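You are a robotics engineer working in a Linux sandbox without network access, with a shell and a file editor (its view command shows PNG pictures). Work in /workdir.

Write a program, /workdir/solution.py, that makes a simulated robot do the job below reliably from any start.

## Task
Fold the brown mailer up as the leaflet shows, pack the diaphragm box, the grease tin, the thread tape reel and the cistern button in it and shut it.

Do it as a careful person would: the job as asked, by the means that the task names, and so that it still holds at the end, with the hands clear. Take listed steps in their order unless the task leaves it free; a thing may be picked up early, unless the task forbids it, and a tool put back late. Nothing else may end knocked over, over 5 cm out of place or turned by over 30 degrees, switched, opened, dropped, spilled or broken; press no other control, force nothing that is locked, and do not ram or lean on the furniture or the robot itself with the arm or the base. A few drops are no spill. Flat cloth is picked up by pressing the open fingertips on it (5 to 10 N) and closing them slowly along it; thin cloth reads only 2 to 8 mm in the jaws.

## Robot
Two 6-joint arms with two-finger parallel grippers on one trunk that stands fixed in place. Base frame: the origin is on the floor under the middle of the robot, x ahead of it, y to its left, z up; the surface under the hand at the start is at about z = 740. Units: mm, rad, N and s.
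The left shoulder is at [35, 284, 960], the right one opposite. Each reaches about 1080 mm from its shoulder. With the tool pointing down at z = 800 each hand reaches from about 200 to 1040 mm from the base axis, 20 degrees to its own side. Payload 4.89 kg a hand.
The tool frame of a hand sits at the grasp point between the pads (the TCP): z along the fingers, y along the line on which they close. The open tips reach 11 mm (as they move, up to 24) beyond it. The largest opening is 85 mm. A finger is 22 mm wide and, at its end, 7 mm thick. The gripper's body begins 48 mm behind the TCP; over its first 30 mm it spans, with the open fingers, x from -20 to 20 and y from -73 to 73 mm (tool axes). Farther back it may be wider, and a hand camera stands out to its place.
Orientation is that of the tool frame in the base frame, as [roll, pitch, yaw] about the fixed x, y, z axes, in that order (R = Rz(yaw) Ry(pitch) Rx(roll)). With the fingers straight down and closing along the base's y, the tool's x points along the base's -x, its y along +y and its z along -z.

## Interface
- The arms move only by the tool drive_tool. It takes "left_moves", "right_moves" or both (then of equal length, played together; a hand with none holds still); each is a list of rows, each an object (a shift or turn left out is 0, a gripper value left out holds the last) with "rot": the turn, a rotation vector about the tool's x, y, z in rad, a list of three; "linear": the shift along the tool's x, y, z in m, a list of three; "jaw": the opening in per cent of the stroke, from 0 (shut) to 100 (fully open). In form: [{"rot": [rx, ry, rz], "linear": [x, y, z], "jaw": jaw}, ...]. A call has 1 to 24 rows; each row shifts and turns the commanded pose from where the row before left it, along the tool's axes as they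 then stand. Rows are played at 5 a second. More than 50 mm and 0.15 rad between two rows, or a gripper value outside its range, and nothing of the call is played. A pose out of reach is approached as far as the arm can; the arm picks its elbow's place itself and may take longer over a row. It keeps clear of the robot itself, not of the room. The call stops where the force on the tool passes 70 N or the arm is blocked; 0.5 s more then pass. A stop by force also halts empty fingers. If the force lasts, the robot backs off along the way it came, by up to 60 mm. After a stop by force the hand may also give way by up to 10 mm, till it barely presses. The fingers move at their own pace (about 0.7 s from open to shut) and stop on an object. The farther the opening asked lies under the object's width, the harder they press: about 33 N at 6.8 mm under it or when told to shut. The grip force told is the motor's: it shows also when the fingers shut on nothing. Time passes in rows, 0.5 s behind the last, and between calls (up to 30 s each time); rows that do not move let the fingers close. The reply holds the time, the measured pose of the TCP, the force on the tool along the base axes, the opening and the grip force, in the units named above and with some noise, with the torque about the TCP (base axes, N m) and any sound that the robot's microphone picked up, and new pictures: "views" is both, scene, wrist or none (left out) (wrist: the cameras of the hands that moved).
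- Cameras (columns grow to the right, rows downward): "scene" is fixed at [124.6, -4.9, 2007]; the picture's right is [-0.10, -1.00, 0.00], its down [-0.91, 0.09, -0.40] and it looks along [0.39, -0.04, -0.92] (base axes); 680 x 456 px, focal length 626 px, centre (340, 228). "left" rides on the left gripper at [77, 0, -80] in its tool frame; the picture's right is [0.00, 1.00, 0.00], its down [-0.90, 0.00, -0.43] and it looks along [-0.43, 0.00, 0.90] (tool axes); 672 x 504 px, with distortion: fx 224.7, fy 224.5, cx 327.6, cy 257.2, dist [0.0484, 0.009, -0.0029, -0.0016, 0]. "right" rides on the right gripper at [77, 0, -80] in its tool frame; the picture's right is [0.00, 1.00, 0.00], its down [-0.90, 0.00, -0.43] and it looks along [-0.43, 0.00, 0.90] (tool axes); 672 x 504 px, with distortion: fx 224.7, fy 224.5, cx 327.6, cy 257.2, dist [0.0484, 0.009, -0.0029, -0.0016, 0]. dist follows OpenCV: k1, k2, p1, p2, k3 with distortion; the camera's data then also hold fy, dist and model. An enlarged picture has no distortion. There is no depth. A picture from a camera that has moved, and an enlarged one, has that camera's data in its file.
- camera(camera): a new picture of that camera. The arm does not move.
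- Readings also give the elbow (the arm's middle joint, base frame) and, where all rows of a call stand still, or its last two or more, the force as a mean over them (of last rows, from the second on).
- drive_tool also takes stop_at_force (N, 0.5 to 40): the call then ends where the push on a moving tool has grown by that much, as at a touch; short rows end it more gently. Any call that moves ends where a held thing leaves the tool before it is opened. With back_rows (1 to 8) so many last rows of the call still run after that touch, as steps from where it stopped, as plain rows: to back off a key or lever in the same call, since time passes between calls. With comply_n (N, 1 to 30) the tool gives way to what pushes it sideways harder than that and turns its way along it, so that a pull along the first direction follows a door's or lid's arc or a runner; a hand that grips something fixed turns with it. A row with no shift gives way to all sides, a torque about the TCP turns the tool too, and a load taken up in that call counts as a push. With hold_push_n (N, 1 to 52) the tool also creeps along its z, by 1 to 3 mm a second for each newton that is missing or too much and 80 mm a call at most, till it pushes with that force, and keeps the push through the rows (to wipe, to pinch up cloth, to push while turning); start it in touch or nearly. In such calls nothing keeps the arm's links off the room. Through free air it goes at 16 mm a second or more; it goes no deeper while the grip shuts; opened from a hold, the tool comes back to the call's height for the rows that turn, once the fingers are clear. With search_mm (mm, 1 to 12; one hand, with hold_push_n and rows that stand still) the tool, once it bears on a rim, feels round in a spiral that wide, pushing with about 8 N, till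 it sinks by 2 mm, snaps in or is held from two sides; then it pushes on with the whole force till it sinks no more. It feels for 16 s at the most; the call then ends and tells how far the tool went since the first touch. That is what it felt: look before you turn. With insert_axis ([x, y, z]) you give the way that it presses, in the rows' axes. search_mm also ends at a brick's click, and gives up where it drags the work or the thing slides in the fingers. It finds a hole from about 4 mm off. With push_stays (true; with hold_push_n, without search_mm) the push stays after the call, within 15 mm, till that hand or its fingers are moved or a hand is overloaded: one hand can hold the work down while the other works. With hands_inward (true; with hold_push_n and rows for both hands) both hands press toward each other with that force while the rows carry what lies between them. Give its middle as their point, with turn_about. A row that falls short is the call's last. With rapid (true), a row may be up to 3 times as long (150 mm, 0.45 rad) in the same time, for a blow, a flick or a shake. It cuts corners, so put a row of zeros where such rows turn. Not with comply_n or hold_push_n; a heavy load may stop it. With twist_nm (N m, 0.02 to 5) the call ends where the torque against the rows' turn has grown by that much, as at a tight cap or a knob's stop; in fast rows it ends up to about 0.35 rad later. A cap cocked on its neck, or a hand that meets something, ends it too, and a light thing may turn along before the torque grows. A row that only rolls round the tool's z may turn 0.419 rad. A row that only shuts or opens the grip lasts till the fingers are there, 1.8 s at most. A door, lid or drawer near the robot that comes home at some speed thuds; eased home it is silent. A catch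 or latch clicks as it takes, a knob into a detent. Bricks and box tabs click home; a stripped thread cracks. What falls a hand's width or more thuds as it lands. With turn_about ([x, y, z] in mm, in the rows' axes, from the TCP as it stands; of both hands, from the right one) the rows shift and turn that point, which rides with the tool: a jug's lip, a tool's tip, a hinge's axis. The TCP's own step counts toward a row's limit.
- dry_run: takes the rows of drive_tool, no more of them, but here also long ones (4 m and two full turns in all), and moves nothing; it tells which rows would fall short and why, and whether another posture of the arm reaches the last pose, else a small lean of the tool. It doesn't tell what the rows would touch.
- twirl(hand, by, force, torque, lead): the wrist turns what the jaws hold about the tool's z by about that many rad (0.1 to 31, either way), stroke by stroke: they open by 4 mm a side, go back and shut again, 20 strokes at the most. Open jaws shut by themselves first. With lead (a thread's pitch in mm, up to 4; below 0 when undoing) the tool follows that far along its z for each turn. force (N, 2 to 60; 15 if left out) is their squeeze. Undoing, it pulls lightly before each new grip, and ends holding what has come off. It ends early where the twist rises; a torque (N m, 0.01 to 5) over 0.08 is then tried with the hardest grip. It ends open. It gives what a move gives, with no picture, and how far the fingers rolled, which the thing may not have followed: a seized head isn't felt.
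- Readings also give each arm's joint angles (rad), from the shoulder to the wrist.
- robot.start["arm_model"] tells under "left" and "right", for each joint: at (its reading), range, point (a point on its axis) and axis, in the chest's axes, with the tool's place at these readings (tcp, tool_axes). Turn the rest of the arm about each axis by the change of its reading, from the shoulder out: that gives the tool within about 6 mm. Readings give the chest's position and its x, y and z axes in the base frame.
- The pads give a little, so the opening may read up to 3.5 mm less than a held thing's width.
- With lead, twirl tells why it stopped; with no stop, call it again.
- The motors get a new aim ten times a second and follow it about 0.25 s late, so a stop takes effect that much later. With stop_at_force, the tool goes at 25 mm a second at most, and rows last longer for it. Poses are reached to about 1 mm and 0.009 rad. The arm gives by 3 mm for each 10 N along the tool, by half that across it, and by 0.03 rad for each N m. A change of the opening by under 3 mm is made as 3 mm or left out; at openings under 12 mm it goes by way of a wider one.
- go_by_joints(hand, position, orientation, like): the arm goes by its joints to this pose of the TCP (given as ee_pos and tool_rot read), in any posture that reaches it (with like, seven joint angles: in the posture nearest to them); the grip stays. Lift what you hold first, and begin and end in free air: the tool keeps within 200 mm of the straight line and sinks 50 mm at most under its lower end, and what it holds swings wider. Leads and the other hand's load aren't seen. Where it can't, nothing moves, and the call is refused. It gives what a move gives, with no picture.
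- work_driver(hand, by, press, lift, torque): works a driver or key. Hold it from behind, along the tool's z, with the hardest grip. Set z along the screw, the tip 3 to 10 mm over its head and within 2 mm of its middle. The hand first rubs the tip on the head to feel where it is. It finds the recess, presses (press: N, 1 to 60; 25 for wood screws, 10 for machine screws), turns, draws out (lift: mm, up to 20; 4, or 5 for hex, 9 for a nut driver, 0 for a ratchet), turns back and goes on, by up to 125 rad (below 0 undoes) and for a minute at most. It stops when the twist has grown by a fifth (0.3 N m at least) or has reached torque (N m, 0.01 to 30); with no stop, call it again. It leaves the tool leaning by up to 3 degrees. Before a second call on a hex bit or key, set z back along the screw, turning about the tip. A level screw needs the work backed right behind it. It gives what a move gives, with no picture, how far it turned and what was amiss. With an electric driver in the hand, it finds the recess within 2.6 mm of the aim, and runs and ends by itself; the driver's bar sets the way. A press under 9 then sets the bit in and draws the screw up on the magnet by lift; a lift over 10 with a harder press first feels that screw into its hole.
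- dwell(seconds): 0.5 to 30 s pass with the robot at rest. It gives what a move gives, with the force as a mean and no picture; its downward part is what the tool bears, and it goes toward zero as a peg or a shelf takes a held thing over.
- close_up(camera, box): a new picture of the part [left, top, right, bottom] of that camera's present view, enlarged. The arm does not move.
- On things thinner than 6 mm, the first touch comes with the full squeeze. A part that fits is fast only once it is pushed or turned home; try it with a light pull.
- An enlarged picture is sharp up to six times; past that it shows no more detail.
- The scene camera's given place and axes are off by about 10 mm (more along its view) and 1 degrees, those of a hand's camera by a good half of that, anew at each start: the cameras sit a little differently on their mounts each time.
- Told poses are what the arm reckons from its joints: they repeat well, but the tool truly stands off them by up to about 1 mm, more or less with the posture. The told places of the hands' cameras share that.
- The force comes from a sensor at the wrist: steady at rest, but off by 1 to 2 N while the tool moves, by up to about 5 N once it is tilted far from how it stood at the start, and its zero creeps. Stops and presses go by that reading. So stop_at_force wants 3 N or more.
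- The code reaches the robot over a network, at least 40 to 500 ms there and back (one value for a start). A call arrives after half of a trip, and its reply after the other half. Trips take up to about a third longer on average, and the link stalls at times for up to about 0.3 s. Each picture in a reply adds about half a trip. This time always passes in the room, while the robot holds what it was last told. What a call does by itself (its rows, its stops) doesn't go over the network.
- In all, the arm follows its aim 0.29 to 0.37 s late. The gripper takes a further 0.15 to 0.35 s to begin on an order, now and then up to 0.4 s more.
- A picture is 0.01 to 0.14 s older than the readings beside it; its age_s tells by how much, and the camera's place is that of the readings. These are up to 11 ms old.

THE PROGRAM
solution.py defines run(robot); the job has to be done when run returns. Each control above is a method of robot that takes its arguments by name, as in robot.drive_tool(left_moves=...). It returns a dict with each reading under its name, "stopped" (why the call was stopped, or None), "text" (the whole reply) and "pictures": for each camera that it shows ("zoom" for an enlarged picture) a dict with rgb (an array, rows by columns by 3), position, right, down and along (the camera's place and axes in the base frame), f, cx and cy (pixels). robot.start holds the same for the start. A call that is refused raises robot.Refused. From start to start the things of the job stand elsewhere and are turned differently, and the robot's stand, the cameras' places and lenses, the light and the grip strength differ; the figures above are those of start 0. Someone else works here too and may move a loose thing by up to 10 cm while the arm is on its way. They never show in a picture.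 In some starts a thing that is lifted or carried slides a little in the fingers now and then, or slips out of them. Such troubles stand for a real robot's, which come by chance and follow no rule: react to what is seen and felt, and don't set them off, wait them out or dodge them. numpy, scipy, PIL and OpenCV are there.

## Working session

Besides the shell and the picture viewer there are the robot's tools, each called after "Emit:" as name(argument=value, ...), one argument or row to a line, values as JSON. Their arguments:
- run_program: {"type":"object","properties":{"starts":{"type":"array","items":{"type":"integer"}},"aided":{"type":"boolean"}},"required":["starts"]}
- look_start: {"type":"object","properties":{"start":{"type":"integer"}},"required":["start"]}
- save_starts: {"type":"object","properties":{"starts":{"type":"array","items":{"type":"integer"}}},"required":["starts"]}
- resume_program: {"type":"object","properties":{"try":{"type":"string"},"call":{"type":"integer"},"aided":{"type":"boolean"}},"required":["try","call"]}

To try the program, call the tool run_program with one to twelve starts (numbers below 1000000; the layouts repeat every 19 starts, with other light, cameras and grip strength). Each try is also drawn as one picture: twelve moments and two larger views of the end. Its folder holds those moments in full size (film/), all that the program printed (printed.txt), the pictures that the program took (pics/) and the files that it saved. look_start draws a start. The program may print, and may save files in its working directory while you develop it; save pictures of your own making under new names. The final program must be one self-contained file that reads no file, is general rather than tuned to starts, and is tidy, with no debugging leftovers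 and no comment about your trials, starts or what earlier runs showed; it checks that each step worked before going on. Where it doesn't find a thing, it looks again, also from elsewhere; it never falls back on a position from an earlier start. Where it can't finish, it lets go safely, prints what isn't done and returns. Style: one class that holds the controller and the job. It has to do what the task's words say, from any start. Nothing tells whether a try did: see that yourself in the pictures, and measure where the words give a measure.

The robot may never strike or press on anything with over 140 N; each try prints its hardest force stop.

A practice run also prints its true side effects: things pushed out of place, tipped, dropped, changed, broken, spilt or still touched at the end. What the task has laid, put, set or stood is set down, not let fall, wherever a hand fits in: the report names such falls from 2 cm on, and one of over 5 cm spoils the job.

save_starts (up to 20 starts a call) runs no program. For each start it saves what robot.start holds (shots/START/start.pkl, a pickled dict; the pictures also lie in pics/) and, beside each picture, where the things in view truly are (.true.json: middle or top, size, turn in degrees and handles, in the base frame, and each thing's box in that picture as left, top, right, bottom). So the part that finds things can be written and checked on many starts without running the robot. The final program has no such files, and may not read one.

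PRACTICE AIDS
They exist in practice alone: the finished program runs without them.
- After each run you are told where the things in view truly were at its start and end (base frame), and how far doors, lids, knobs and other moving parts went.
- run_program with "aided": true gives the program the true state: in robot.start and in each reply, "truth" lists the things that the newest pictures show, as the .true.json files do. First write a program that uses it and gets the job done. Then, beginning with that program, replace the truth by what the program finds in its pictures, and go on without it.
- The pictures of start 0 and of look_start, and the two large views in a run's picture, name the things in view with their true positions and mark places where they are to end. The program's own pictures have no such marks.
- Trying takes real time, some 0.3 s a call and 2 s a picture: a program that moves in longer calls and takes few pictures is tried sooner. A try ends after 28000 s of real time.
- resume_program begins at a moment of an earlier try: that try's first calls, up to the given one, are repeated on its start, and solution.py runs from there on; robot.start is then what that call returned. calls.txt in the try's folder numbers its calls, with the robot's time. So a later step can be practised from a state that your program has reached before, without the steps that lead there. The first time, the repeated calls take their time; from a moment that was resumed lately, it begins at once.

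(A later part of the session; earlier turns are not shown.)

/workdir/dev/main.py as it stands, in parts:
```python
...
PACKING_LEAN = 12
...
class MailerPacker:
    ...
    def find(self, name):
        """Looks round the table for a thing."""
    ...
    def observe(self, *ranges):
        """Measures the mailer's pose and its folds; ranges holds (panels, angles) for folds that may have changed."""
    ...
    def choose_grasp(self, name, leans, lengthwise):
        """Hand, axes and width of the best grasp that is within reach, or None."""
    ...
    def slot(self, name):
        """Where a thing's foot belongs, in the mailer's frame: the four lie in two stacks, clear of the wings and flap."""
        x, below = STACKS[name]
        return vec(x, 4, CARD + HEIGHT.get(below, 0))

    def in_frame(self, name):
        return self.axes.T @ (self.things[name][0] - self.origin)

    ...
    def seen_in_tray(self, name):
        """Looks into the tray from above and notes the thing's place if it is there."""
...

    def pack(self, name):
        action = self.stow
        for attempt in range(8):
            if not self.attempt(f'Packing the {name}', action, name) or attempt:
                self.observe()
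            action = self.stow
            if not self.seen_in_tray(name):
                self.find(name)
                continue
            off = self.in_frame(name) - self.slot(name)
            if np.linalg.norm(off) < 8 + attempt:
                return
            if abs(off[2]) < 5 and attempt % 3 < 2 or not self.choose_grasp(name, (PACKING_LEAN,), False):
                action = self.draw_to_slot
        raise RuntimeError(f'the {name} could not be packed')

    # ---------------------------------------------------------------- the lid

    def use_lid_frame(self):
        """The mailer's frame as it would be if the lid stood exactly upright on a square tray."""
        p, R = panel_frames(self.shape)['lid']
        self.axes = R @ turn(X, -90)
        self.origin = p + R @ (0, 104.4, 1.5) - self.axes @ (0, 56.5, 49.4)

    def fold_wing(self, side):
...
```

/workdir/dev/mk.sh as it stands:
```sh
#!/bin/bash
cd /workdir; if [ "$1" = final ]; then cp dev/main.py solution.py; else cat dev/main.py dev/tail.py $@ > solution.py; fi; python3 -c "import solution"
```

```bash
cd /workdir; cat dev/tail.py; echo ------; cat dev/drop.py; echo -----; cat /tmp/scan.py; ls
```

```text
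import pickle, time
NAMES = {'front wall': 'front', 'back wall': 'back', 'tuck flap': 'flap'}
AB = lambda n: ''.join(w[0] for w in n.split()).upper() + ('n' if 'wing' in n else '') if ' ' in n else n


class Dev(MailerPacker):
    override = False

    def log(self, *a):
        with open('log.txt', 'a') as f:
            print(f"{self.now['clock']:.0f}", *a, file=f)

    def play(self, steps, **options):
        before = self.now
        stopped = super().play(steps, **options)
        if stopped and 'limit' in stopped:
            for r in before, self.now:
                self.log('   SPIKE', r['clock'], *[f"{h[0]} f={np.round(r[h + '_force'])} p={np.round(r[h + '_ee_pos'], 1)} w={r[h + '_grip_width']}" for h in HANDS])
        if 'views' in options: self.seen = self.now
        extra = [l for l in self.now['text'].split('\n') if l and not l.startswith(('clock', 'left_', 'right_', 'chest', 'stops so far', 'left joints allow', 'right joints allow'))]
        if extra and 'views' not in options and not ('left the' in (stopped or '') and not self.carrying) and not (stopped and 'stop_at_force' in options and 'left the' not in stopped):
            self.log('   TEXT', ' '.join(extra).split('; the commanded')[0][:150])
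        return stopped

    def realign(self, hand):
        before = self.lag(hand)
        super().realign(hand)
        if before > 2.5 or self.lag(hand) > 1.4: self.log('   REALIGN', hand, round(before, 1), round(self.lag(hand), 1))

    def look(self, *hands):
        views = super().look(*hands)
        self.looks = getattr(self, 'looks', 0) + 1
        T = self.seen.get('truth') or []
        T = T['things'] if isinstance(T, dict) else T
        self.T, self.true = {t['name']: t for t in T}, {}
        for n, t in self.T.items():
            if n == 'brown mailer':
                p = TABLE_AXES.T @ (t['centre'] - TABLE_ORIGIN)
                self.true.update(x=p[0], y=p[1], yaw=wrap(t['yaw'] + 90.))
            elif 'now' in t and n.startswith('brown mailer '):
                n = n[13:]
                self.true[NAMES.get(n, n.replace('lid wing', 'wing').replace('outer wall', 'wall').replace('wall top', 'top').replace('inner wall', 'lining'))] = t['now']
        return views

    def fit(self, *a, **k):
        shape, self.agreement = super().fit(*a, **k)
        return shape, self.agreement

    def compare(self, tag):
        s, t = self.shape, self.true
        self.log(tag, f"L{self.looks} q={self.agreement:.2f} ({s['x']:.0f},{s['y'] - self.edge:.1f},{s['yaw']:.1f})",
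                 'err ' + ','.join(f"{wrap(s[k] - t[k]):.1f}" for k in ('x', 'y', 'yaw')) if 'x' in t else '',
                 *[f"{AB(n)}={s[n]:.0f}" + (f"/{t[n]:.0f}" if n in t else '') for n in list(PANELS)[1:] if abs(s[n]) > 2 or abs(t.get(n, 0)) > 2])

    def survey(self):
        super().survey()
        self.compare(f'survey edge {self.edge}')

    def observe(self, *ranges):
        before, views = dict(self.shape), None
        try:
            views = super().observe(*ranges)
        except RuntimeError as e:
            self.log('OBSERVE FAILED', e)
            if not (self.true and self.override):
                raise
        self.compare('  observe')
        self.saved = getattr(self, 'saved', []) + [dict(look=self.looks, clock=self.seen['clock'], before=before, ranges=[(n, list(r)) for n, r in ranges], true=self.true, after=dict(self.shape), mounts=self.mounts, edge=self.edge, things=dict(self.things))]
        pickle.dump(self.saved, open('observed.pkl', 'wb'))
        if self.override:
            bad = [k for k, v in self.true.items() if abs(wrap(self.shape[k] - v)) > (2.5 if k in ('x', 'y', 'yaw') else 3 if k in ('back', 'lid', 'front') else 15)]
            if bad:
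                self.log('    OVERRIDE', *map(AB, bad))
                self.shape.update({k: float(self.true[k]) for k in bad})
            self.use_mailer_frame()
        return views or self.look(*HANDS)

    def match_thing(self, *a):
        r = super().match_thing(*a)
        self.score = r[0]
        return r

    def spot(self, name, views, centres=None, span=(600, 290)):
        ok = super().spot(name, views, centres, span)
        t = self.T.get(name)
        err = np.round(self.things[name][0] - TABLE_AXES.T @ (t['centre'] - TABLE_ORIGIN) + HEIGHT[name] / 2 * Z) if ok and t else None
        if centres or (err is not None and abs(err).max() > 3):
            self.log('    spot', name[:4], f'L{self.looks} {self.score:.2f}', np.int32(self.things[name][0] - (0, self.edge, 0)) if ok else 'NOT SEEN', 'err', err, f"tilt {t['tilt']}" if t and t['tilt'] else '')
        return ok

    def set_down(self, name, hand, width, tip):
        super().set_down(name, hand, width, tip)
        self.log('    down', name[:4], np.round(self.tip(hand)[0] - tip, 1))

    def press(self, hand, point, force):
        idle = self.now[hand + '_force'][2]
        super().press(hand, point, force)
        self.log('    press', hand[0], force, f"{self.now[hand + '_force'][2] - idle:.0f}N z={self.tip(hand)[0][2]:.1f} clicks {self.clicks}")

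    def shove(self, holds, route):
        self.log('    shove', np.int32(holds[1][0][:2]), 'to', np.int32(route[-1][0][:2] - (0, self.edge)), round(route[-1][1]))
        self.shoving = True
        super().shove(holds, route)
        self.shoving = False

    def move(self, *a, **k):
        r = super().move(*a, **k)
        if getattr(self, 'shoving', False) and 'stop_at_force' in k:
            self.log('      f', r, *[f"{np.int32(np.round(TABLE_AXES.T @ self.now[h + '_force']))} z={self.measured(h)[0][2] - 24.2:.1f}" for h in HANDS])
        return r

    def note(self, tag, cam='scene'):
        r = self.robot.camera(camera=cam)
        T = r.get('truth') or []
        T = {t['name'].replace('brown mailer ', ''): t for t in (T['things'] if isinstance(T, dict) else T)}
        m = T.get('brown mailer')
        self.log(f'[{tag}]', f"({-m['centre'][1]:.0f},{m['centre'][0] - self.edge:.0f},{m['centre'][2]:.0f}) {m['yaw'] + 90:.0f} {m['tilt']}" if m else '',
                 *[f"{AB(n)}={t['now']:.0f}" for n, t in sorted(T.items()) if abs(t.get('now', 0)) > 1.5], '|',
                 *[','.join(f'{v:.0f}' for v in self.axes.T @ TABLE_AXES.T @ self.now[h + '_force']) for h in HANDS])

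    def seat_lining(self, side):
        self.note('lifted', HANDS[side > 0])
        super().seat_lining(side)
        self.note('seated', HANDS[side > 0])

    def clear_wing(self, side, back):
        super().clear_wing(side, back)
        self.note('wing', HANDS[side > 0])

    def withdraw(self):
        self.log('WITHDRAW')
        super().withdraw()


def announce(name):
    def method(self, *a, **k):
        self.log(name, *a)
        try:
            return getattr(MailerPacker, name)(self, *a, **k)
        except Exception as e:
            self.log('ERROR in', name, str(e)[:150])
            raise
    setattr(Dev, name, method)


for name in 'park turn_blank find fold_back_wall ease_lid_back fold_front_wall fold_ears slide_tray roll_side stow draw_to_slot crease_lid tuck_lid_in draw_blank_in'.split():
    announce(name)


def run(robot):
    Dev(robot).work()
------

class Drop(Dev):
    """Lets each thing go once in the carry over the tray, to exercise the recovery."""
    drops, drawn = {}, False
    def turn_blank(self):
        if not self.drawn and self.middle()[1] - self.edge > 215:
            self.drawn = True
            self.use_mailer_frame()
            return self.draw_blank_in()
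        super().turn_blank()

    def stow(self, name):
        self.stowing = name
        try:
            super().stow(name)
        finally:
            self.stowing = None

    def go(self, hand, *path, **options):
        name = getattr(self, 'stowing', None)
        if name in self.drops and self.carrying and len(path) == 3 and path[2][0][2] == 78:
            x, side, R = self.drops.pop(name), np.sign(path[0][0][0]), path[0][1]
            self.log('DROP', name, x)
            self.carrying = None
            super().go(hand, *path[:2], ((side * x, -4, 78), R), ((side * (x - 32), 0, 78), R, self.jaw[hand] + 22), **options)
            self.state(hand)
            raise RuntimeError('let go')
        return super().go(hand, *path, **options)

    def state(self, hand):
        T = {}
        for cam in (hand, 'scene'):
            t = self.robot.camera(camera=cam).get('truth') or []
            T.update({t['name']: t for t in (t['things'] if isinstance(t, dict) else t)})
        self.show(T)

    def show(self, T):
        self.log('    STATE', *[f"{n[:4]}{np.int32(np.round(self.axes.T @ (TABLE_AXES.T @ (T[n]['centre'] - TABLE_ORIGIN) - self.origin)))} tilt {T[n]['tilt']}" for n in WIDTH if n in T and abs(T[n]['centre'][1] - 50) < 260])

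    def seen_in_tray(self, name):
        r = super().seen_in_tray(name)
        self.show(self.T)
        return r

def run(robot):
    j = Drop(robot)
    rng = np.random.default_rng(int(abs(sum(robot.start['left_ee_pos']) + robot.start['pictures']['left']['f']) * 1000))
    j.drops = {n: int(rng.uniform(55, 130)) for n in WIDTH}
    j.work()
-----
import re,sys,glob
for d in sorted(sum([glob.glob(f'runs/{r}_*') for r in sys.argv[1:]],[])):
    L=open(d+'/log.txt').read().split('\n'); out=[]
    last=None; step=''; seen={}
    for l in L:
        m=re.match(r'(\d+) +observe L\d+ q=\S+ \((\S+),(\S+),(\S+)\)',l)
        if m:
            t,x,y,a=map(float,m.groups())
            if last and step.split()[0] not in('shove','slide_tray','turn_blank') and (abs(x-last[0])>7 or abs(y-last[1])>7 or abs(a-last[2])>5): out.append(f'  {t:.0f} mailer jump {x-last[0]:.0f},{y-last[1]:.0f},{a-last[2]:.0f} after {step}')
            last=(x,y,a)
        m=re.match(r'(\d+) ([a-z_]+.*)',l) or re.match(r'(\d+) +(shove)',l)
        if m: step=m.group(2)
        m=re.match(r'(\d+) +spot (\w+) L\d+ \S+ \[ *(\S+) +(\S+) +(\S+)\]',l)
        if m:
            t,n,x,y,z=m.groups(); x,y=float(x),float(y)
            if n in seen and seen[n][2] and abs(x-seen[n][0])+abs(y-seen[n][1])>8: out.append(f'  {t} {n} moved {x-seen[n][0]:.0f},{y-seen[n][1]:.0f} in {step}')
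            seen[n]=[x,y,True]
        m=re.match(r'(\d+) +down (\w+) \[ *(\S+) +(\S+) +(\S+) *\]',l)
        if m:
            seen.get(m.group(2),[0,0,0])[2]=False
            if abs(float(m.group(5)))>3.5: out.append('  '+l)
        if 'NOT SEEN' in l or 'ERROR' in l: out.append('  '+l[:110])
    print(d); print('\n'.join(out)) if out else None
dev
pics
runs
shots
solution.py
start0
```

```bash
cd /workdir; python3 - <<'E'
s=open('dev/main.py').read()
old=s[s.index("    def pack(self, name):"):s.index("    # ---------------------------------------------------------------- the lid")]
new='''    def pack(self, name):
        """Puts a thing in its slot; one that lies askew is drawn there, one that slipped is taken and set down anew."""
        action, slipped = self.stow, False
        for attempt in range(8):
            failed = not self.attempt(f'Packing the {name}', action, name)
            if action == self.stow:
                slipped = failed
            if failed or attempt:
                self.observe()
            action = self.stow
            if not self.seen_in_tray(name):
                self.find(name)
                continue
            off, grasp = self.in_frame(name) - self.slot(name), self.choose_grasp(name, (PACKING_LEAN,), False)
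            if slipped and grasp and attempt < 4:
                continue
            if np.linalg.norm(off) < 8 + attempt:
                return
            if abs(off[2]) < 5 and attempt % 3 < 2 or not grasp:
                action = self.draw_to_slot
        raise RuntimeError(f'the {name} could not be packed')

'''
open('dev/main.py','w').write(s.replace(old,new))
E
cp dev/main.py dev/main_057.py; dev/mk.sh final; grep -n "#" solution.py | grep -v -- '-----'; python3 -m pyflakes solution.py 2>&1 | head
```

```text
python3.13: No module named pyflakes
```

Emit:
run_program(
  starts=[152,153,154,155,156,157,158,159,160,161,162,163],
  aided=false,
)

```text
start 152: the program ran to its end; ended at 725 s after 372 calls; force stops 0; side effects: none; picture: runs/057_start152/film.png
truly, at the start (base frame, mm): brown mailer middle [535.0, 37.0, 741.0], turned -104.0 degrees; diaphragm box middle [437.0, 273.0, 749.0], turned 145.0 degrees; brown mailer inside top [539.0, 36.0, 743.0], turned -104.0 degrees; grease tin middle [745.0, 180.0, 749.0], turned -62.0 degrees; thread tape reel middle [576.0, -262.0, 748.0], turned -103.0 degrees; cistern button middle [686.0, -256.0, 749.0], turned -88.0 degrees; brown mailer right inner wall middle [493.0, -130.0, 741.0], turned to 0.0 degrees (shut 90.0, open 0.0); brown mailer right wall top middle [500.0, -104.0, 741.0], turned to 0.0 degrees (shut 90.0, open 0.0); brown mailer right back ear middle [584.0, -93.0, 741.0], turned to 0.0 degrees (shut 90.0, open 0.0); brown mailer right outer wall middle [506.0, -77.0, 741.0], turned to 0.0 degrees (shut 90.0, open 0.0); brown mailer left inner wall middle [576.0, 203.0, 741.0], turned to 0.0 degrees (shut 90.0, open 0.0); brown mailer right lid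 wing middle [667.0, -99.0, 741.0], turned to 0.0 degrees (shut 90.0, open 0.0); brown mailer right front ear middle [430.0, -55.0, 741.0], turned to -0.0 degrees (shut 90.0, open 0.0); brown mailer left wall top middle [570.0, 177.0, 741.0], turned to 0.0 degrees (shut 90.0, open 0.0); brown mailer left outer wall middle [563.0, 151.0, 741.0], turned to 0.0 degrees (shut 90.0, open 0.0); brown mailer left back ear middle [639.0, 129.0, 741.0], turned to 0.0 degrees (shut 90.0, open 0.0)
truly, at the end (base frame, mm): brown mailer middle [464.0, 48.0, 741.0], turned -91.0 degrees; brown mailer inside top [468.0, 48.0, 743.0], turned -91.0 degrees; brown mailer left wall top middle [465.0, 139.0, 789.0], turned to 90.7 degrees (shut 90.0, open 0.0); brown mailer right wall top middle [463.0, -42.0, 789.0], turned to 90.7 degrees (shut 90.0, open 0.0); brown mailer left outer wall middle [465.0, 142.0, 766.0], turned to 89.4 degrees (shut 90.0, open 0.0); brown mailer right outer wall middle [463.0, -45.0, 766.0], turned to 89.4 degrees (shut 90.0, open 0.0); brown mailer right lid wing middle [462.0, -33.0, 771.0], turned to 93.7 degrees (shut 90.0, open 0.0); brown mailer left inner wall middle [465.0, 135.0, 766.0], turned to 88.4 degrees (shut 90.0, open 0.0); brown mailer left lid wing middle [463.0, 126.0, 771.0], turned to 103.1 degrees (shut 90.0, open 0.0); brown mailer right inner wall middle [463.0, -38.0, 766.0], turned to 88.5 degrees (shut 90.0, open 0.0); brown mailer lid middle [464.0, 48.0, 788.0], turned to 89.9 degrees (shut 90.0, open 0.0); brown mailer tuck flap middle [410.0, 49.0, 766.0], turned to 89.6 degrees (shut 90.0, open 0.0); brown mailer front wall middle [407.0, 49.0, 765.0], turned to 89.0 degrees (shut 90.0, open 0.0); brown mailer back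 wall middle [519.0, 48.0, 766.0], turned to 91.5 degrees (shut 90.0, open 0.0)
truly, parts that move: brown mailer right inner wall turns from 90 (shut) to 0 (open) degrees: 0 at the start, 0 to 109.4 on the way, 88.5 at the end; brown mailer right wall top turns from 90 (shut) to 0 (open) degrees: 0 at the start, 0 to 98.8 on the way, 90.7 at the end; brown mailer right back ear turns from 90 (shut) to 0 (open) degrees: 0 at the start, -77.2 to 159.5 on the way, 89.5 at the end; brown mailer right outer wall turns from 90 (shut) to 0 (open) degrees: 0 at the start, 0 to 90.6 on the way, 89.4 at the end; brown mailer left inner wall turns from 90 (shut) to 0 (open) degrees: 0 at the start, 0 to 109.1 on the way, 88.4 at the end; brown mailer right lid wing turns from 90 (shut) to 0 (open) degrees: 0 at the start, -36.2 to 172 on the way, 93.7 at the end; brown mailer right front ear turns from 90 (shut) to 0 (open) degrees: -0 at the start, -78.9 to 160.1 on the way, 89.5 at the end; brown mailer left wall top turns from 90 (shut) to 0 (open) degrees: 0 at the start, -0.6 to 99.2 on the way, 90.7 at the end
The mailer is folded, packed and shut.

start 153: the program ran to its end; ended at 820 s after 406 calls; force stops 0; side effects: none; picture: runs/057_start153/film.png
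truly, at the start (base frame, mm): brown mailer middle [685.0, -229.0, 741.0], turned -106.0 degrees; diaphragm box middle [701.0, 196.0, 749.0], turned 27.0 degrees; brown mailer inside top [689.0, -230.0, 743.0], turned -106.0 degrees; grease tin middle [916.0, -53.0, 749.0], turned -158.0 degrees; thread tape reel middle [690.0, -480.0, 748.0], turned -83.0 degrees; cistern button middle [772.0, -493.0, 749.0], turned 54.0 degrees; brown mailer right inner wall middle [638.0, -394.0, 741.0], turned to 0.0 degrees (shut 90.0, open 0.0); brown mailer right wall top middle [646.0, -368.0, 741.0], turned to 0.0 degrees (shut 90.0, open 0.0); brown mailer right front ear middle [578.0, -318.0, 741.0], turned to -0.0 degrees (shut 90.0, open 0.0); brown mailer right outer wall middle [653.0, -342.0, 741.0], turned to -0.0 degrees (shut 90.0, open 0.0); brown mailer right back ear middle [730.0, -361.0, 741.0], turned to 0.0 degrees (shut 90.0, open 0.0); brown mailer front wall middle [608.0, -207.0, 741.0], turned to 0.0 degrees (shut 90.0, open 0.0); brown mailer left front ear middle [640.0, -97.0, 741.0], turned to -0.0 degrees (shut 90.0, open 0.0); brown mailer right lid wing middle [813.0, -368.0, 741.0], turned to 0.0 degrees (shut 90.0, open 0.0); brown mailer back wall middle [763.0, -251.0, 741.0], turned to -0.0 degrees (shut 90.0, open 0.0); brown mailer left inner wall middle [731.0, -64.0, 741.0], turned to 0.0 degrees (shut 90.0, open 0.0)
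truly, at the end (base frame, mm): brown mailer middle [663.0, 51.0, 741.0], turned -90.0 degrees; brown mailer right wall top middle [663.0, -40.0, 790.0], turned to 90.1 degrees (shut 90.0, open 0.0); brown mailer left wall top middle [664.0, 141.0, 790.0], turned to 89.5 degrees (shut 90.0, open 0.0); brown mailer right outer wall middle [663.0, -43.0, 766.0], turned to 89.4 degrees (shut 90.0, open 0.0); brown mailer left outer wall middle [664.0, 144.0, 766.0], turned to 89.4 degrees (shut 90.0, open 0.0); brown mailer right lid wing middle [662.0, -30.0, 771.0], turned to 94.4 degrees (shut 90.0, open 0.0); brown mailer right inner wall middle [663.0, -36.0, 766.0], turned to 89.1 degrees (shut 90.0, open 0.0); brown mailer left inner wall middle [664.0, 137.0, 766.0], turned to 89.6 degrees (shut 90.0, open 0.0); brown mailer left lid wing middle [663.0, 129.0, 771.0], turned to 102.9 degrees (shut 90.0, open 0.0); brown mailer lid middle [664.0, 51.0, 788.0], turned to 90.0 degrees (shut 90.0, open 0.0); brown mailer tuck flap middle [610.0, 50.0, 766.0], turned to 89.6 degrees (shut 90.0, open 0.0); brown mailer front wall middle [607.0, 51.0, 765.0], turned to 89.0 degrees (shut 90.0, open 0.0); brown mailer back wall middle [719.0, 51.0, 766.0], turned to 91.5 degrees (shut 90.0, open 0.0)
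truly, parts that move: brown mailer right inner wall turns from 90 (shut) to 0 (open) degrees: 0 at the start, 0 to 109.5 on the way, 89.1 at the end; brown mailer right wall top turns from 90 (shut) to 0 (open) degrees: 0 at the start, 0 to 92.1 on the way, 90.1 at the end; brown mailer right front ear turns from 90 (shut) to 0 (open) degrees: -0 at the start, -78.1 to 162.4 on the way, 89.5 at the end; brown mailer right outer wall turns from 90 (shut) to 0 (open) degrees: -0 at the start, -0.1 to 90.6 on the way, 89.4 at the end; brown mailer right back ear turns from 90 (shut) to 0 (open) degrees: 0 at the start, -76.3 to 156.9 on the way, 89.5 at the end; brown mailer front wall turns from 90 (shut) to 0 (open) degrees: 0 at the start, -2.8 to 160.5 on the way, 89 at the end; brown mailer left front ear turns from 90 (shut) to 0 (open) degrees: -0 at the start, -78.1 to 160.4 on the way, 89.5 at the end; brown mailer right lid wing turns from 90 (shut) to 0 (open) degrees: 0 at the start, -36 to 172 on the way, 94.4 at the end
Setting the diaphragm box aside: stopped in row 2 (left hand): the held thing left the tool; the commanded pose is now the measured one
The mailer is folded, packed and shut.

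start 154: the program ran to its end; ended at 730 s after 350 calls; force stops 0; side effects: none; picture: runs/057_start154/film.png
truly, at the start (base frame, mm): brown mailer middle [567.0, 23.0, 741.0], turned -58.0 degrees; diaphragm box middle [640.0, 393.0, 749.0], turned -18.0 degrees; brown mailer inside top [570.0, 25.0, 743.0], turned -58.0 degrees; grease tin middle [547.0, 288.0, 749.0], turned 73.0 degrees; thread tape reel middle [582.0, -389.0, 748.0], turned 57.0 degrees; cistern button middle [696.0, -296.0, 749.0], turned 82.0 degrees; brown mailer left lid wing middle [652.0, 192.0, 741.0], turned to 0.0 degrees (shut 90.0, open 0.0); brown mailer right front ear middle [560.0, -116.0, 741.0], turned to -0.0 degrees (shut 90.0, open 0.0); brown mailer tuck flap middle [766.0, 146.0, 741.0], turned to 0.0 degrees (shut 90.0, open 0.0); brown mailer right wall top middle [644.0, -100.0, 741.0], turned to 0.0 degrees (shut 90.0, open 0.0); brown mailer right inner wall middle [658.0, -123.0, 741.0], turned to 0.0 degrees (shut 90.0, open 0.0); brown mailer right outer wall middle [629.0, -77.0, 741.0], turned to -0.0 degrees (shut 90.0, open 0.0); brown mailer lid middle [702.0, 107.0, 741.0], turned to -0.0 degrees (shut 90.0, open 0.0); brown mailer left back ear middle [574.0, 162.0, 741.0], turned to 0.0 degrees (shut 90.0, open 0.0); brown mailer front wall middle [499.0, -20.0, 741.0], turned to 0.0 degrees (shut 90.0, open 0.0); brown mailer back wall middle [636.0, 65.0, 741.0], turned to -0.0 degrees (shut 90.0, open 0.0)
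truly, at the end (base frame, mm): brown mailer middle [514.0, 46.0, 741.0], turned -92.0 degrees; brown mailer right wall top middle [511.0, -45.0, 789.0], turned to 90.6 degrees (shut 90.0, open 0.0); brown mailer left wall top middle [517.0, 136.0, 790.0], turned to 90.2 degrees (shut 90.0, open 0.0); brown mailer right outer wall middle [511.0, -48.0, 766.0], turned to 89.4 degrees (shut 90.0, open 0.0); brown mailer left outer wall middle [517.0, 139.0, 766.0], turned to 89.4 degrees (shut 90.0, open 0.0); brown mailer right lid wing middle [510.0, -35.0, 771.0], turned to 94.9 degrees (shut 90.0, open 0.0); brown mailer right inner wall middle [511.0, -41.0, 766.0], turned to 88.6 degrees (shut 90.0, open 0.0); brown mailer left lid wing middle [516.0, 124.0, 772.0], turned to 102.9 degrees (shut 90.0, open 0.0); brown mailer left inner wall middle [517.0, 132.0, 766.0], turned to 88.9 degrees (shut 90.0, open 0.0); brown mailer lid middle [514.0, 46.0, 788.0], turned to 89.7 degrees (shut 90.0, open 0.0); brown mailer tuck flap middle [460.0, 47.0, 767.0], turned to 89.8 degrees (shut 90.0, open 0.0); brown mailer front wall middle [457.0, 48.0, 765.0], turned to 89.0 degrees (shut 90.0, open 0.0); brown mailer back wall middle [570.0, 44.0, 766.0], turned to 91.5 degrees (shut 90.0, open 0.0)
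truly, parts that move: brown mailer left lid wing turns from 90 (shut) to 0 (open) degrees: 0 at the start, -35.8 to 172 on the way, 102.9 at the end; brown mailer right front ear turns from 90 (shut) to 0 (open) degrees: -0 at the start, -78.9 to 161.1 on the way, 89.5 at the end; brown mailer tuck flap turns from 90 (shut) to 0 (open) degrees: 0 at the start, 0 to 118.7 on the way, 89.8 at the end; brown mailer right wall top turns from 90 (shut) to 0 (open) degrees: 0 at the start, 0 to 98.7 on the way, 90.6 at the end; brown mailer right inner wall turns from 90 (shut) to 0 (open) degrees: 0 at the start, 0 to 108.7 on the way, 88.6 at the end; brown mailer right outer wall turns from 90 (shut) to 0 (open) degrees: -0 at the start, -0 to 90.6 on the way, 89.4 at the end; brown mailer lid turns from 90 (shut) to 0 (open) degrees: -0 at the start, -0.8 to 89.7 on the way, 89.7 at the end; brown mailer left back ear turns from 90 (shut) to 0 (open) degrees: 0 at the start, -77.8 to 157.8 on the way, 89.5 at the end
The mailer is folded, packed and shut.

start 155: the program ran to its end; ended at 837 s after 364 calls; force stops 0; side effects: none; picture: runs/057_start155/film.png
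truly, at the start (base frame, mm): brown mailer middle [759.0, 26.0, 741.0], turned -12.0 degrees; diaphragm box middle [674.0, 349.0, 749.0], turned 34.0 degrees; brown mailer inside top [760.0, 29.0, 743.0], turned -12.0 degrees; grease tin middle [535.0, 202.0, 749.0], turned 34.0 degrees; thread tape reel middle [602.0, -330.0, 748.0], turned 131.0 degrees; cistern button middle [882.0, -295.0, 749.0], turned 41.0 degrees; brown mailer left lid wing middle [695.0, 204.0, 741.0], turned to 0.0 degrees (shut 90.0, open 0.0); brown mailer left back ear middle [664.0, 127.0, 741.0], turned to 0.0 degrees (shut 90.0, open 0.0); brown mailer left inner wall middle [591.0, 61.0, 741.0], turned to 0.0 degrees (shut 90.0, open 0.0); brown mailer left wall top middle [618.0, 55.0, 741.0], turned to 0.0 degrees (shut 90.0, open 0.0); brown mailer left outer wall middle [644.0, 50.0, 741.0], turned to -0.0 degrees (shut 90.0, open 0.0); brown mailer lid middle [792.0, 182.0, 741.0], turned to -0.0 degrees (shut 90.0, open 0.0); brown mailer tuck flap middle [808.0, 255.0, 741.0], turned to 0.0 degrees (shut 90.0, open 0.0); brown mailer back wall middle [776.0, 104.0, 741.0], turned to -0.0 degrees (shut 90.0, open 0.0); brown mailer left front ear middle [631.0, -29.0, 741.0], turned to -0.0 degrees (shut 90.0, open 0.0); brown mailer right lid wing middle [890.0, 163.0, 741.0], turned to 0.0 degrees (shut 90.0, open 0.0)
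truly, at the end (base frame, mm): brown mailer middle [565.0, 42.0, 741.0], turned -91.0 degrees; brown mailer right wall top middle [563.0, -48.0, 790.0], turned to 90.1 degrees (shut 90.0, open 0.0); brown mailer left wall top middle [567.0, 132.0, 790.0], turned to 90.4 degrees (shut 90.0, open 0.0); brown mailer right outer wall middle [563.0, -51.0, 766.0], turned to 89.4 degrees (shut 90.0, open 0.0); brown mailer left outer wall middle [568.0, 136.0, 766.0], turned to 89.4 degrees (shut 90.0, open 0.0); brown mailer right lid wing middle [562.0, -38.0, 772.0], turned to 96.3 degrees (shut 90.0, open 0.0); brown mailer left lid wing middle [566.0, 120.0, 773.0], turned to 103.1 degrees (shut 90.0, open 0.0); brown mailer right inner wall middle [563.0, -44.0, 766.0], turned to 89.0 degrees (shut 90.0, open 0.0); brown mailer left inner wall middle [567.0, 129.0, 766.0], turned to 88.7 degrees (shut 90.0, open 0.0); brown mailer lid middle [565.0, 42.0, 789.0], turned to 88.7 degrees (shut 90.0, open 0.0); brown mailer tuck flap middle [511.0, 43.0, 768.0], turned to 90.8 degrees (shut 90.0, open 0.0); brown mailer front wall middle [508.0, 44.0, 765.0], turned to 89.0 degrees (shut 90.0, open 0.0); brown mailer back wall middle [621.0, 41.0, 766.0], turned to 91.5 degrees (shut 90.0, open 0.0)
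truly, parts that move: brown mailer left lid wing turns from 90 (shut) to 0 (open) degrees: 0 at the start, -35.4 to 172 on the way, 103.1 at the end; brown mailer left back ear turns from 90 (shut) to 0 (open) degrees: 0 at the start, -78.3 to 160 on the way, 89.5 at the end; brown mailer left inner wall turns from 90 (shut) to 0 (open) degrees: 0 at the start, 0 to 110 on the way, 88.7 at the end; brown mailer left wall top turns from 90 (shut) to 0 (open) degrees: 0 at the start, -0.7 to 99.1 on the way, 90.4 at the end; brown mailer left outer wall turns from 90 (shut) to 0 (open) degrees: -0 at the start, -0.1 to 90.6 on the way, 89.4 at the end; brown mailer lid turns from 90 (shut) to 0 (open) degrees: -0 at the start, -0.6 to 88.7 on the way, 88.7 at the end; brown mailer tuck flap turns from 90 (shut) to 0 (open) degrees: 0 at the start, 0 to 118.7 on the way, 90.8 at the end; brown mailer back wall turns from 90 (shut) to 0 (open) degrees: -0 at the start, -0.1 to 162.2 on the way, 91.5 at the end
The mailer is folded, packed and shut.

start 156: the program ran to its end; ended at 823 s after 408 calls; force stops 0; side effects: none; picture: runs/057_start156/film.png
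truly, at the start (base frame, mm): brown mailer middle [694.0, -13.0, 741.0], turned 153.0 degrees; diaphragm box middle [589.0, 300.0, 749.0], turned -40.0 degrees; brown mailer inside top [693.0, -16.0, 743.0], turned 153.0 degrees; grease tin middle [754.0, 149.0, 749.0], turned 95.0 degrees; thread tape reel middle [758.0, -356.0, 748.0], turned -71.0 degrees; cistern button middle [651.0, -330.0, 749.0], turned -157.0 degrees; brown mailer tuck flap middle [588.0, -222.0, 741.0], turned to 0.0 degrees (shut 90.0, open 0.0); brown mailer lid middle [622.0, -155.0, 741.0], turned to -0.0 degrees (shut 90.0, open 0.0); brown mailer left lid wing middle [710.0, -202.0, 741.0], turned to 0.0 degrees (shut 90.0, open 0.0); brown mailer right lid wing middle [533.0, -112.0, 741.0], turned to 0.0 degrees (shut 90.0, open 0.0); brown mailer back wall middle [658.0, -85.0, 741.0], turned to -0.0 degrees (shut 90.0, open 0.0); brown mailer right front ear middle [628.0, 110.0, 741.0], turned to -0.0 degrees (shut 90.0, open 0.0); brown mailer left back ear middle [761.0, -135.0, 741.0], turned to 0.0 degrees (shut 90.0, open 0.0); brown mailer right back ear middle [557.0, -32.0, 741.0], turned to 0.0 degrees (shut 90.0, open 0.0); brown mailer right inner wall middle [541.0, 65.0, 741.0], turned to 0.0 degrees (shut 90.0, open 0.0); brown mailer right wall top middle [565.0, 53.0, 741.0], turned to 0.0 degrees (shut 90.0, open 0.0)
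truly, at the end (base frame, mm): brown mailer middle [511.0, 56.0, 741.0], turned -91.0 degrees; brown mailer right wall top middle [509.0, -34.0, 790.0], turned to 90.4 degrees (shut 90.0, open 0.0); brown mailer left wall top middle [513.0, 146.0, 789.0], turned to 91.6 degrees (shut 90.0, open 0.0); brown mailer right outer wall middle [509.0, -38.0, 766.0], turned to 89.4 degrees (shut 90.0, open 0.0); brown mailer left outer wall middle [513.0, 149.0, 766.0], turned to 89.4 degrees (shut 90.0, open 0.0); brown mailer right lid wing middle [508.0, -25.0, 771.0], turned to 93.7 degrees (shut 90.0, open 0.0); brown mailer right inner wall middle [509.0, -31.0, 766.0], turned to 88.8 degrees (shut 90.0, open 0.0); brown mailer left lid wing middle [512.0, 134.0, 772.0], turned to 102.9 degrees (shut 90.0, open 0.0); brown mailer left inner wall middle [513.0, 142.0, 766.0], turned to 87.6 degrees (shut 90.0, open 0.0); brown mailer lid middle [511.0, 56.0, 788.0], turned to 89.8 degrees (shut 90.0, open 0.0); brown mailer tuck flap middle [457.0, 57.0, 767.0], turned to 89.8 degrees (shut 90.0, open 0.0); brown mailer front wall middle [454.0, 57.0, 765.0], turned to 89.1 degrees (shut 90.0, open 0.0); brown mailer back wall middle [567.0, 54.0, 766.0], turned to 91.4 degrees (shut 90.0, open 0.0)
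truly, parts that move: brown mailer tuck flap turns from 90 (shut) to 0 (open) degrees: 0 at the start, 0 to 118.7 on the way, 89.8 at the end; brown mailer lid turns from 90 (shut) to 0 (open) degrees: -0 at the start, -1.6 to 89.8 on the way, 89.8 at the end; brown mailer left lid wing turns from 90 (shut) to 0 (open) degrees: 0 at the start, -35.4 to 172 on the way, 102.9 at the end; brown mailer right lid wing turns from 90 (shut) to 0 (open) degrees: 0 at the start, -35.7 to 172 on the way, 93.7 at the end; brown mailer back wall turns from 90 (shut) to 0 (open) degrees: -0 at the start, -0.1 to 161.7 on the way, 91.4 at the end; brown mailer right front ear turns from 90 (shut) to 0 (open) degrees: -0 at the start, -78.9 to 162.7 on the way, 89.5 at the end; brown mailer left back ear turns from 90 (shut) to 0 (open) degrees: 0 at the start, -76.5 to 157 on the way, 89.5 at the end; brown mailer right back ear turns from 90 (shut) to 0 (open) degrees: 0 at the start, -76.5 to 157.1 on the way, 89.5 at the end
Packing the cistern button: stopped in row 14 (right hand): the held thing left the tool; the commanded pose is now the measured one
The mailer is folded, packed and shut.

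start 157: the program ran to its end; ended at 836 s after 380 calls; force stops 0; side effects: none; picture: runs/057_start157/film.png
truly, at the start (base frame, mm): brown mailer middle [736.0, 55.0, 741.0], turned 65.0 degrees; diaphragm box middle [511.0, 268.0, 749.0], turned -72.0 degrees; brown mailer inside top [732.0, 57.0, 743.0], turned 65.0 degrees; grease tin middle [673.0, 355.0, 749.0], turned 136.0 degrees; thread tape reel middle [784.0, -314.0, 748.0], turned -174.0 degrees; cistern button middle [764.0, -197.0, 749.0], turned 16.0 degrees; brown mailer left inner wall middle [664.0, -101.0, 741.0], turned to 0.0 degrees (shut 90.0, open 0.0); brown mailer left back ear middle [616.0, -15.0, 741.0], turned to 0.0 degrees (shut 90.0, open 0.0); brown mailer left wall top middle [675.0, -76.0, 741.0], turned to 0.0 degrees (shut 90.0, open 0.0); brown mailer left outer wall middle [687.0, -52.0, 741.0], turned to -0.0 degrees (shut 90.0, open 0.0); brown mailer left lid wing middle [548.0, 33.0, 741.0], turned to 0.0 degrees (shut 90.0, open 0.0); brown mailer left front ear middle [760.0, -82.0, 741.0], turned to -0.0 degrees (shut 90.0, open 0.0); brown mailer tuck flap middle [523.0, 154.0, 741.0], turned to 0.0 degrees (shut 90.0, open 0.0); brown mailer lid middle [591.0, 122.0, 741.0], turned to -0.0 degrees (shut 90.0, open 0.0); brown mailer right lid wing middle [631.0, 213.0, 741.0], turned to 0.0 degrees (shut 90.0, open 0.0); brown mailer back wall middle [663.0, 89.0, 741.0], turned to -0.0 degrees (shut 90.0, open 0.0)
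truly, at the end (base frame, mm): brown mailer left wall top middle [516.0, 141.0, 789.0], turned to 90.8 degrees (shut 90.0, open 0.0); brown mailer right wall top middle [510.0, -39.0, 790.0], turned to 90.5 degrees (shut 90.0, open 0.0); brown mailer left outer wall middle [516.0, 145.0, 766.0], turned to 89.4 degrees (shut 90.0, open 0.0); brown mailer right outer wall middle [510.0, -42.0, 766.0], turned to 89.4 degrees (shut 90.0, open 0.0); brown mailer right lid wing middle [509.0, -29.0, 772.0], turned to 95.0 degrees (shut 90.0, open 0.0); brown mailer left lid wing middle [514.0, 129.0, 772.0], turned to 103.0 degrees (shut 90.0, open 0.0); brown mailer left inner wall middle [515.0, 137.0, 766.0], turned to 88.4 degrees (shut 90.0, open 0.0); brown mailer right inner wall middle [510.0, -35.0, 766.0], turned to 88.6 degrees (shut 90.0, open 0.0); brown mailer lid middle [513.0, 51.0, 789.0], turned to 89.4 degrees (shut 90.0, open 0.0); brown mailer tuck flap middle [459.0, 53.0, 767.0], turned to 90.1 degrees (shut 90.0, open 0.0); brown mailer front wall middle [456.0, 53.0, 765.0], turned to 89.0 degrees (shut 90.0, open 0.0); brown mailer back wall middle [569.0, 49.0, 766.0], turned to 91.5 degrees (shut 90.0, open 0.0)
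truly, parts that move: brown mailer left inner wall turns from 90 (shut) to 0 (open) degrees: 0 at the start, 0 to 109.4 on the way, 88.4 at the end; brown mailer left back ear turns from 90 (shut) to 0 (open) degrees: 0 at the start, -77.3 to 157.5 on the way, 89.5 at the end; brown mailer left wall top turns from 90 (shut) to 0 (open) degrees: 0 at the start, -0.4 to 99.1 on the way, 90.8 at the end; brown mailer left outer wall turns from 90 (shut) to 0 (open) degrees: -0 at the start, -0.1 to 90.6 on the way, 89.4 at the end; brown mailer left lid wing turns from 90 (shut) to 0 (open) degrees: 0 at the start, -35.6 to 172 on the way, 103 at the end; brown mailer left front ear turns from 90 (shut) to 0 (open) degrees: -0 at the start, -78.9 to 160.6 on the way, 89.5 at the end; brown mailer tuck flap turns from 90 (shut) to 0 (open) degrees: 0 at the start, 0 to 118.7 on the way, 90.1 at the end; brown mailer lid turns from 90 (shut) to 0 (open) degrees: -0 at the start, -0.7 to 89.4 on the way, 89.4 at the end
The mailer is folded, packed and shut.

start 158: the program ran to its end; ended at 739 s after 369 calls; force stops 0; side effects: none; picture: runs/057_start158/film.png
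truly, at the start (base frame, mm): brown mailer middle [659.0, 110.0, 741.0], turned -76.0 degrees; diaphragm box middle [833.0, 322.0, 749.0], turned -34.0 degrees; brown mailer inside top [663.0, 111.0, 743.0], turned -76.0 degrees; grease tin middle [541.0, 469.0, 749.0], turned -89.0 degrees; thread tape reel middle [588.0, -285.0, 748.0], turned -179.0 degrees; cistern button middle [568.0, -124.0, 749.0], turned 110.0 degrees; brown mailer left inner wall middle [617.0, 277.0, 741.0], turned to 0.0 degrees (shut 90.0, open 0.0); brown mailer right inner wall middle [701.0, -56.0, 741.0], turned to 0.0 degrees (shut 90.0, open 0.0); brown mailer left wall top middle [623.0, 251.0, 741.0], turned to 0.0 degrees (shut 90.0, open 0.0); brown mailer right front ear middle [610.0, -20.0, 741.0], turned to -0.0 degrees (shut 90.0, open 0.0); brown mailer right wall top middle [695.0, -30.0, 741.0], turned to 0.0 degrees (shut 90.0, open 0.0); brown mailer left outer wall middle [630.0, 224.0, 741.0], turned to -0.0 degrees (shut 90.0, open 0.0); brown mailer left front ear middle [554.0, 202.0, 741.0], turned to -0.0 degrees (shut 90.0, open 0.0); brown mailer right outer wall middle [688.0, -4.0, 741.0], turned to -0.0 degrees (shut 90.0, open 0.0); brown mailer left back ear middle [708.0, 241.0, 741.0], turned to 0.0 degrees (shut 90.0, open 0.0); brown mailer right back ear middle [764.0, 19.0, 741.0], turned to 0.0 degrees (shut 90.0, open 0.0)
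truly, at the end (base frame, mm): brown mailer right wall top middle [561.0, -39.0, 790.0], turned to 90.2 degrees (shut 90.0, open 0.0); brown mailer left wall top middle [564.0, 142.0, 789.0], turned to 90.6 degrees (shut 90.0, open 0.0); brown mailer right outer wall middle [560.0, -42.0, 766.0], turned to 89.4 degrees (shut 90.0, open 0.0); brown mailer left outer wall middle [564.0, 145.0, 766.0], turned to 89.4 degrees (shut 90.0, open 0.0); brown mailer right lid wing middle [559.0, -29.0, 772.0], turned to 94.0 degrees (shut 90.0, open 0.0); brown mailer right inner wall middle [561.0, -35.0, 766.0], turned to 88.9 degrees (shut 90.0, open 0.0); brown mailer left lid wing middle [562.0, 130.0, 772.0], turned to 102.9 degrees (shut 90.0, open 0.0); brown mailer left inner wall middle [564.0, 138.0, 766.0], turned to 88.5 degrees (shut 90.0, open 0.0); brown mailer lid middle [562.0, 52.0, 789.0], turned to 89.2 degrees (shut 90.0, open 0.0); brown mailer tuck flap middle [508.0, 52.0, 768.0], turned to 90.3 degrees (shut 90.0, open 0.0); brown mailer front wall middle [505.0, 53.0, 765.0], turned to 89.1 degrees (shut 90.0, open 0.0); brown mailer back wall middle [618.0, 51.0, 766.0], turned to 91.4 degrees (shut 90.0, open 0.0)
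truly, parts that move: brown mailer left inner wall turns from 90 (shut) to 0 (open) degrees: 0 at the start, 0 to 109 on the way, 88.5 at the end; brown mailer right inner wall turns from 90 (shut) to 0 (open) degrees: 0 at the start, 0 to 109 on the way, 88.9 at the end; brown mailer left wall top turns from 90 (shut) to 0 (open) degrees: 0 at the start, -0.4 to 99.4 on the way, 90.6 at the end; brown mailer right front ear turns from 90 (shut) to 0 (open) degrees: -0 at the start, -78.9 to 162.4 on the way, 89.5 at the end; brown mailer right wall top turns from 90 (shut) to 0 (open) degrees: 0 at the start, -0.2 to 98.9 on the way, 90.2 at the end; brown mailer left outer wall turns from 90 (shut) to 0 (open) degrees: -0 at the start, -0 to 90.6 on the way, 89.4 at the end; brown mailer left front ear turns from 90 (shut) to 0 (open) degrees: -0 at the start, -78.9 to 162.6 on the way, 89.5 at the end; brown mailer right outer wall turns from 90 (shut) to 0 (open) degrees: -0 at the start, -0 to 90.6 on the way, 89.4 at the end
The mailer is folded, packed and shut.

start 159: the program ran to its end; ended at 699 s after 362 calls; force stops 0; side effects: none; picture: runs/057_start159/film.png
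truly, at the start (base frame, mm): brown mailer middle [725.0, 99.0, 741.0], turned -115.0 degrees; diaphragm box middle [891.0, 319.0, 749.0], turned -107.0 degrees; brown mailer inside top [729.0, 98.0, 743.0], turned -115.0 degrees; grease tin middle [655.0, 376.0, 749.0], turned -29.0 degrees; thread tape reel middle [688.0, -238.0, 748.0], turned 136.0 degrees; cistern button middle [563.0, -119.0, 749.0], turned -100.0 degrees; brown mailer right inner wall middle [652.0, -56.0, 741.0], turned to 0.0 degrees (shut 90.0, open 0.0); brown mailer right wall top middle [664.0, -32.0, 741.0], turned to 0.0 degrees (shut 90.0, open 0.0); brown mailer right outer wall middle [675.0, -7.0, 741.0], turned to -0.0 degrees (shut 90.0, open 0.0); brown mailer right front ear middle [605.0, 29.0, 741.0], turned to -0.0 degrees (shut 90.0, open 0.0); brown mailer left front ear middle [701.0, 236.0, 741.0], turned to -0.0 degrees (shut 90.0, open 0.0); brown mailer right back ear middle [748.0, -38.0, 741.0], turned to 0.0 degrees (shut 90.0, open 0.0); brown mailer left inner wall middle [797.0, 255.0, 741.0], turned to 0.0 degrees (shut 90.0, open 0.0); brown mailer left wall top middle [786.0, 231.0, 741.0], turned to 0.0 degrees (shut 90.0, open 0.0); brown mailer right lid wing middle [829.0, -59.0, 741.0], turned to 0.0 degrees (shut 90.0, open 0.0); brown mailer left outer wall middle [775.0, 206.0, 741.0], turned to -0.0 degrees (shut 90.0, open 0.0)
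truly, at the end (base frame, mm): brown mailer left wall top middle [618.0, 145.0, 789.0], turned to 91.1 degrees (shut 90.0, open 0.0); brown mailer right wall top middle [613.0, -35.0, 790.0], turned to 89.9 degrees (shut 90.0, open 0.0); brown mailer left outer wall middle [618.0, 148.0, 766.0], turned to 89.4 degrees (shut 90.0, open 0.0); brown mailer right outer wall middle [613.0, -39.0, 766.0], turned to 89.4 degrees (shut 90.0, open 0.0); brown mailer right lid wing middle [613.0, -26.0, 771.0], turned to 93.1 degrees (shut 90.0, open 0.0); brown mailer left lid wing middle [617.0, 133.0, 772.0], turned to 103.1 degrees (shut 90.0, open 0.0); brown mailer left inner wall middle [618.0, 141.0, 766.0], turned to 88.1 degrees (shut 90.0, open 0.0); brown mailer right inner wall middle [613.0, -32.0, 766.0], turned to 89.2 degrees (shut 90.0, open 0.0); brown mailer lid middle [616.0, 55.0, 788.0], turned to 90.0 degrees (shut 90.0, open 0.0); brown mailer tuck flap middle [562.0, 56.0, 767.0], turned to 89.5 degrees (shut 90.0, open 0.0); brown mailer front wall middle [559.0, 56.0, 765.0], turned to 89.2 degrees (shut 90.0, open 0.0); brown mailer back wall middle [672.0, 53.0, 766.0], turned to 91.3 degrees (shut 90.0, open 0.0)
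truly, parts that move: brown mailer right inner wall turns from 90 (shut) to 0 (open) degrees: 0 at the start, 0 to 109.8 on the way, 89.2 at the end; brown mailer right wall top turns from 90 (shut) to 0 (open) degrees: 0 at the start, 0 to 98.9 on the way, 89.9 at the end; brown mailer right outer wall turns from 90 (shut) to 0 (open) degrees: -0 at the start, -0 to 90.5 on the way, 89.4 at the end; brown mailer right front ear turns from 90 (shut) to 0 (open) degrees: -0 at the start, -78.9 to 160.5 on the way, 89.5 at the end; brown mailer left front ear turns from 90 (shut) to 0 (open) degrees: -0 at the start, -78.9 to 159.1 on the way, 89.5 at the end; brown mailer right back ear turns from 90 (shut) to 0 (open) degrees: 0 at the start, -76.6 to 156.3 on the way, 89.5 at the end; brown mailer left inner wall turns from 90 (shut) to 0 (open) degrees: 0 at the start, 0 to 109.3 on the way, 88.1 at the end; brown mailer left wall top turns from 90 (shut) to 0 (open) degrees: 0 at the start, -0.6 to 99.2 on the way, 91.1 at the end
The mailer is folded, packed and shut.

start 160: the program ran to its end; ended at 895 s after 394 calls; force stops 0; side effects: none; picture: runs/057_start160/film.png
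truly, at the start (base frame, mm): brown mailer middle [778.0, -122.0, 741.0], turned 77.0 degrees; diaphragm box middle [996.0, 332.0, 749.0], turned -126.0 degrees; brown mailer inside top [774.0, -121.0, 743.0], turned 77.0 degrees; grease tin middle [792.0, 180.0, 749.0], turned 65.0 degrees; thread tape reel middle [644.0, -346.0, 748.0], turned 117.0 degrees; cistern button middle [813.0, -383.0, 749.0], turned 97.0 degrees; brown mailer right lid wing middle [643.0, 11.0, 741.0], turned to 0.0 degrees (shut 90.0, open 0.0); brown mailer tuck flap middle [549.0, -69.0, 741.0], turned to -0.0 degrees (shut 90.0, open 0.0); brown mailer right back ear middle [726.0, 7.0, 741.0], turned to 0.0 degrees (shut 90.0, open 0.0); brown mailer left lid wing middle [599.0, -182.0, 741.0], turned to 0.0 degrees (shut 90.0, open 0.0); brown mailer lid middle [623.0, -86.0, 741.0], turned to -0.0 degrees (shut 90.0, open 0.0); brown mailer left back ear middle [675.0, -216.0, 741.0], turned to 0.0 degrees (shut 90.0, open 0.0); brown mailer left inner wall middle [740.0, -289.0, 741.0], turned to 0.0 degrees (shut 90.0, open 0.0); brown mailer right inner wall middle [816.0, 46.0, 741.0], turned to 0.0 degrees (shut 90.0, open 0.0); brown mailer back wall middle [699.0, -104.0, 741.0], turned to -0.0 degrees (shut 90.0, open 0.0); brown mailer right wall top middle [810.0, 19.0, 741.0], turned to 0.0 degrees (shut 90.0, open 0.0)
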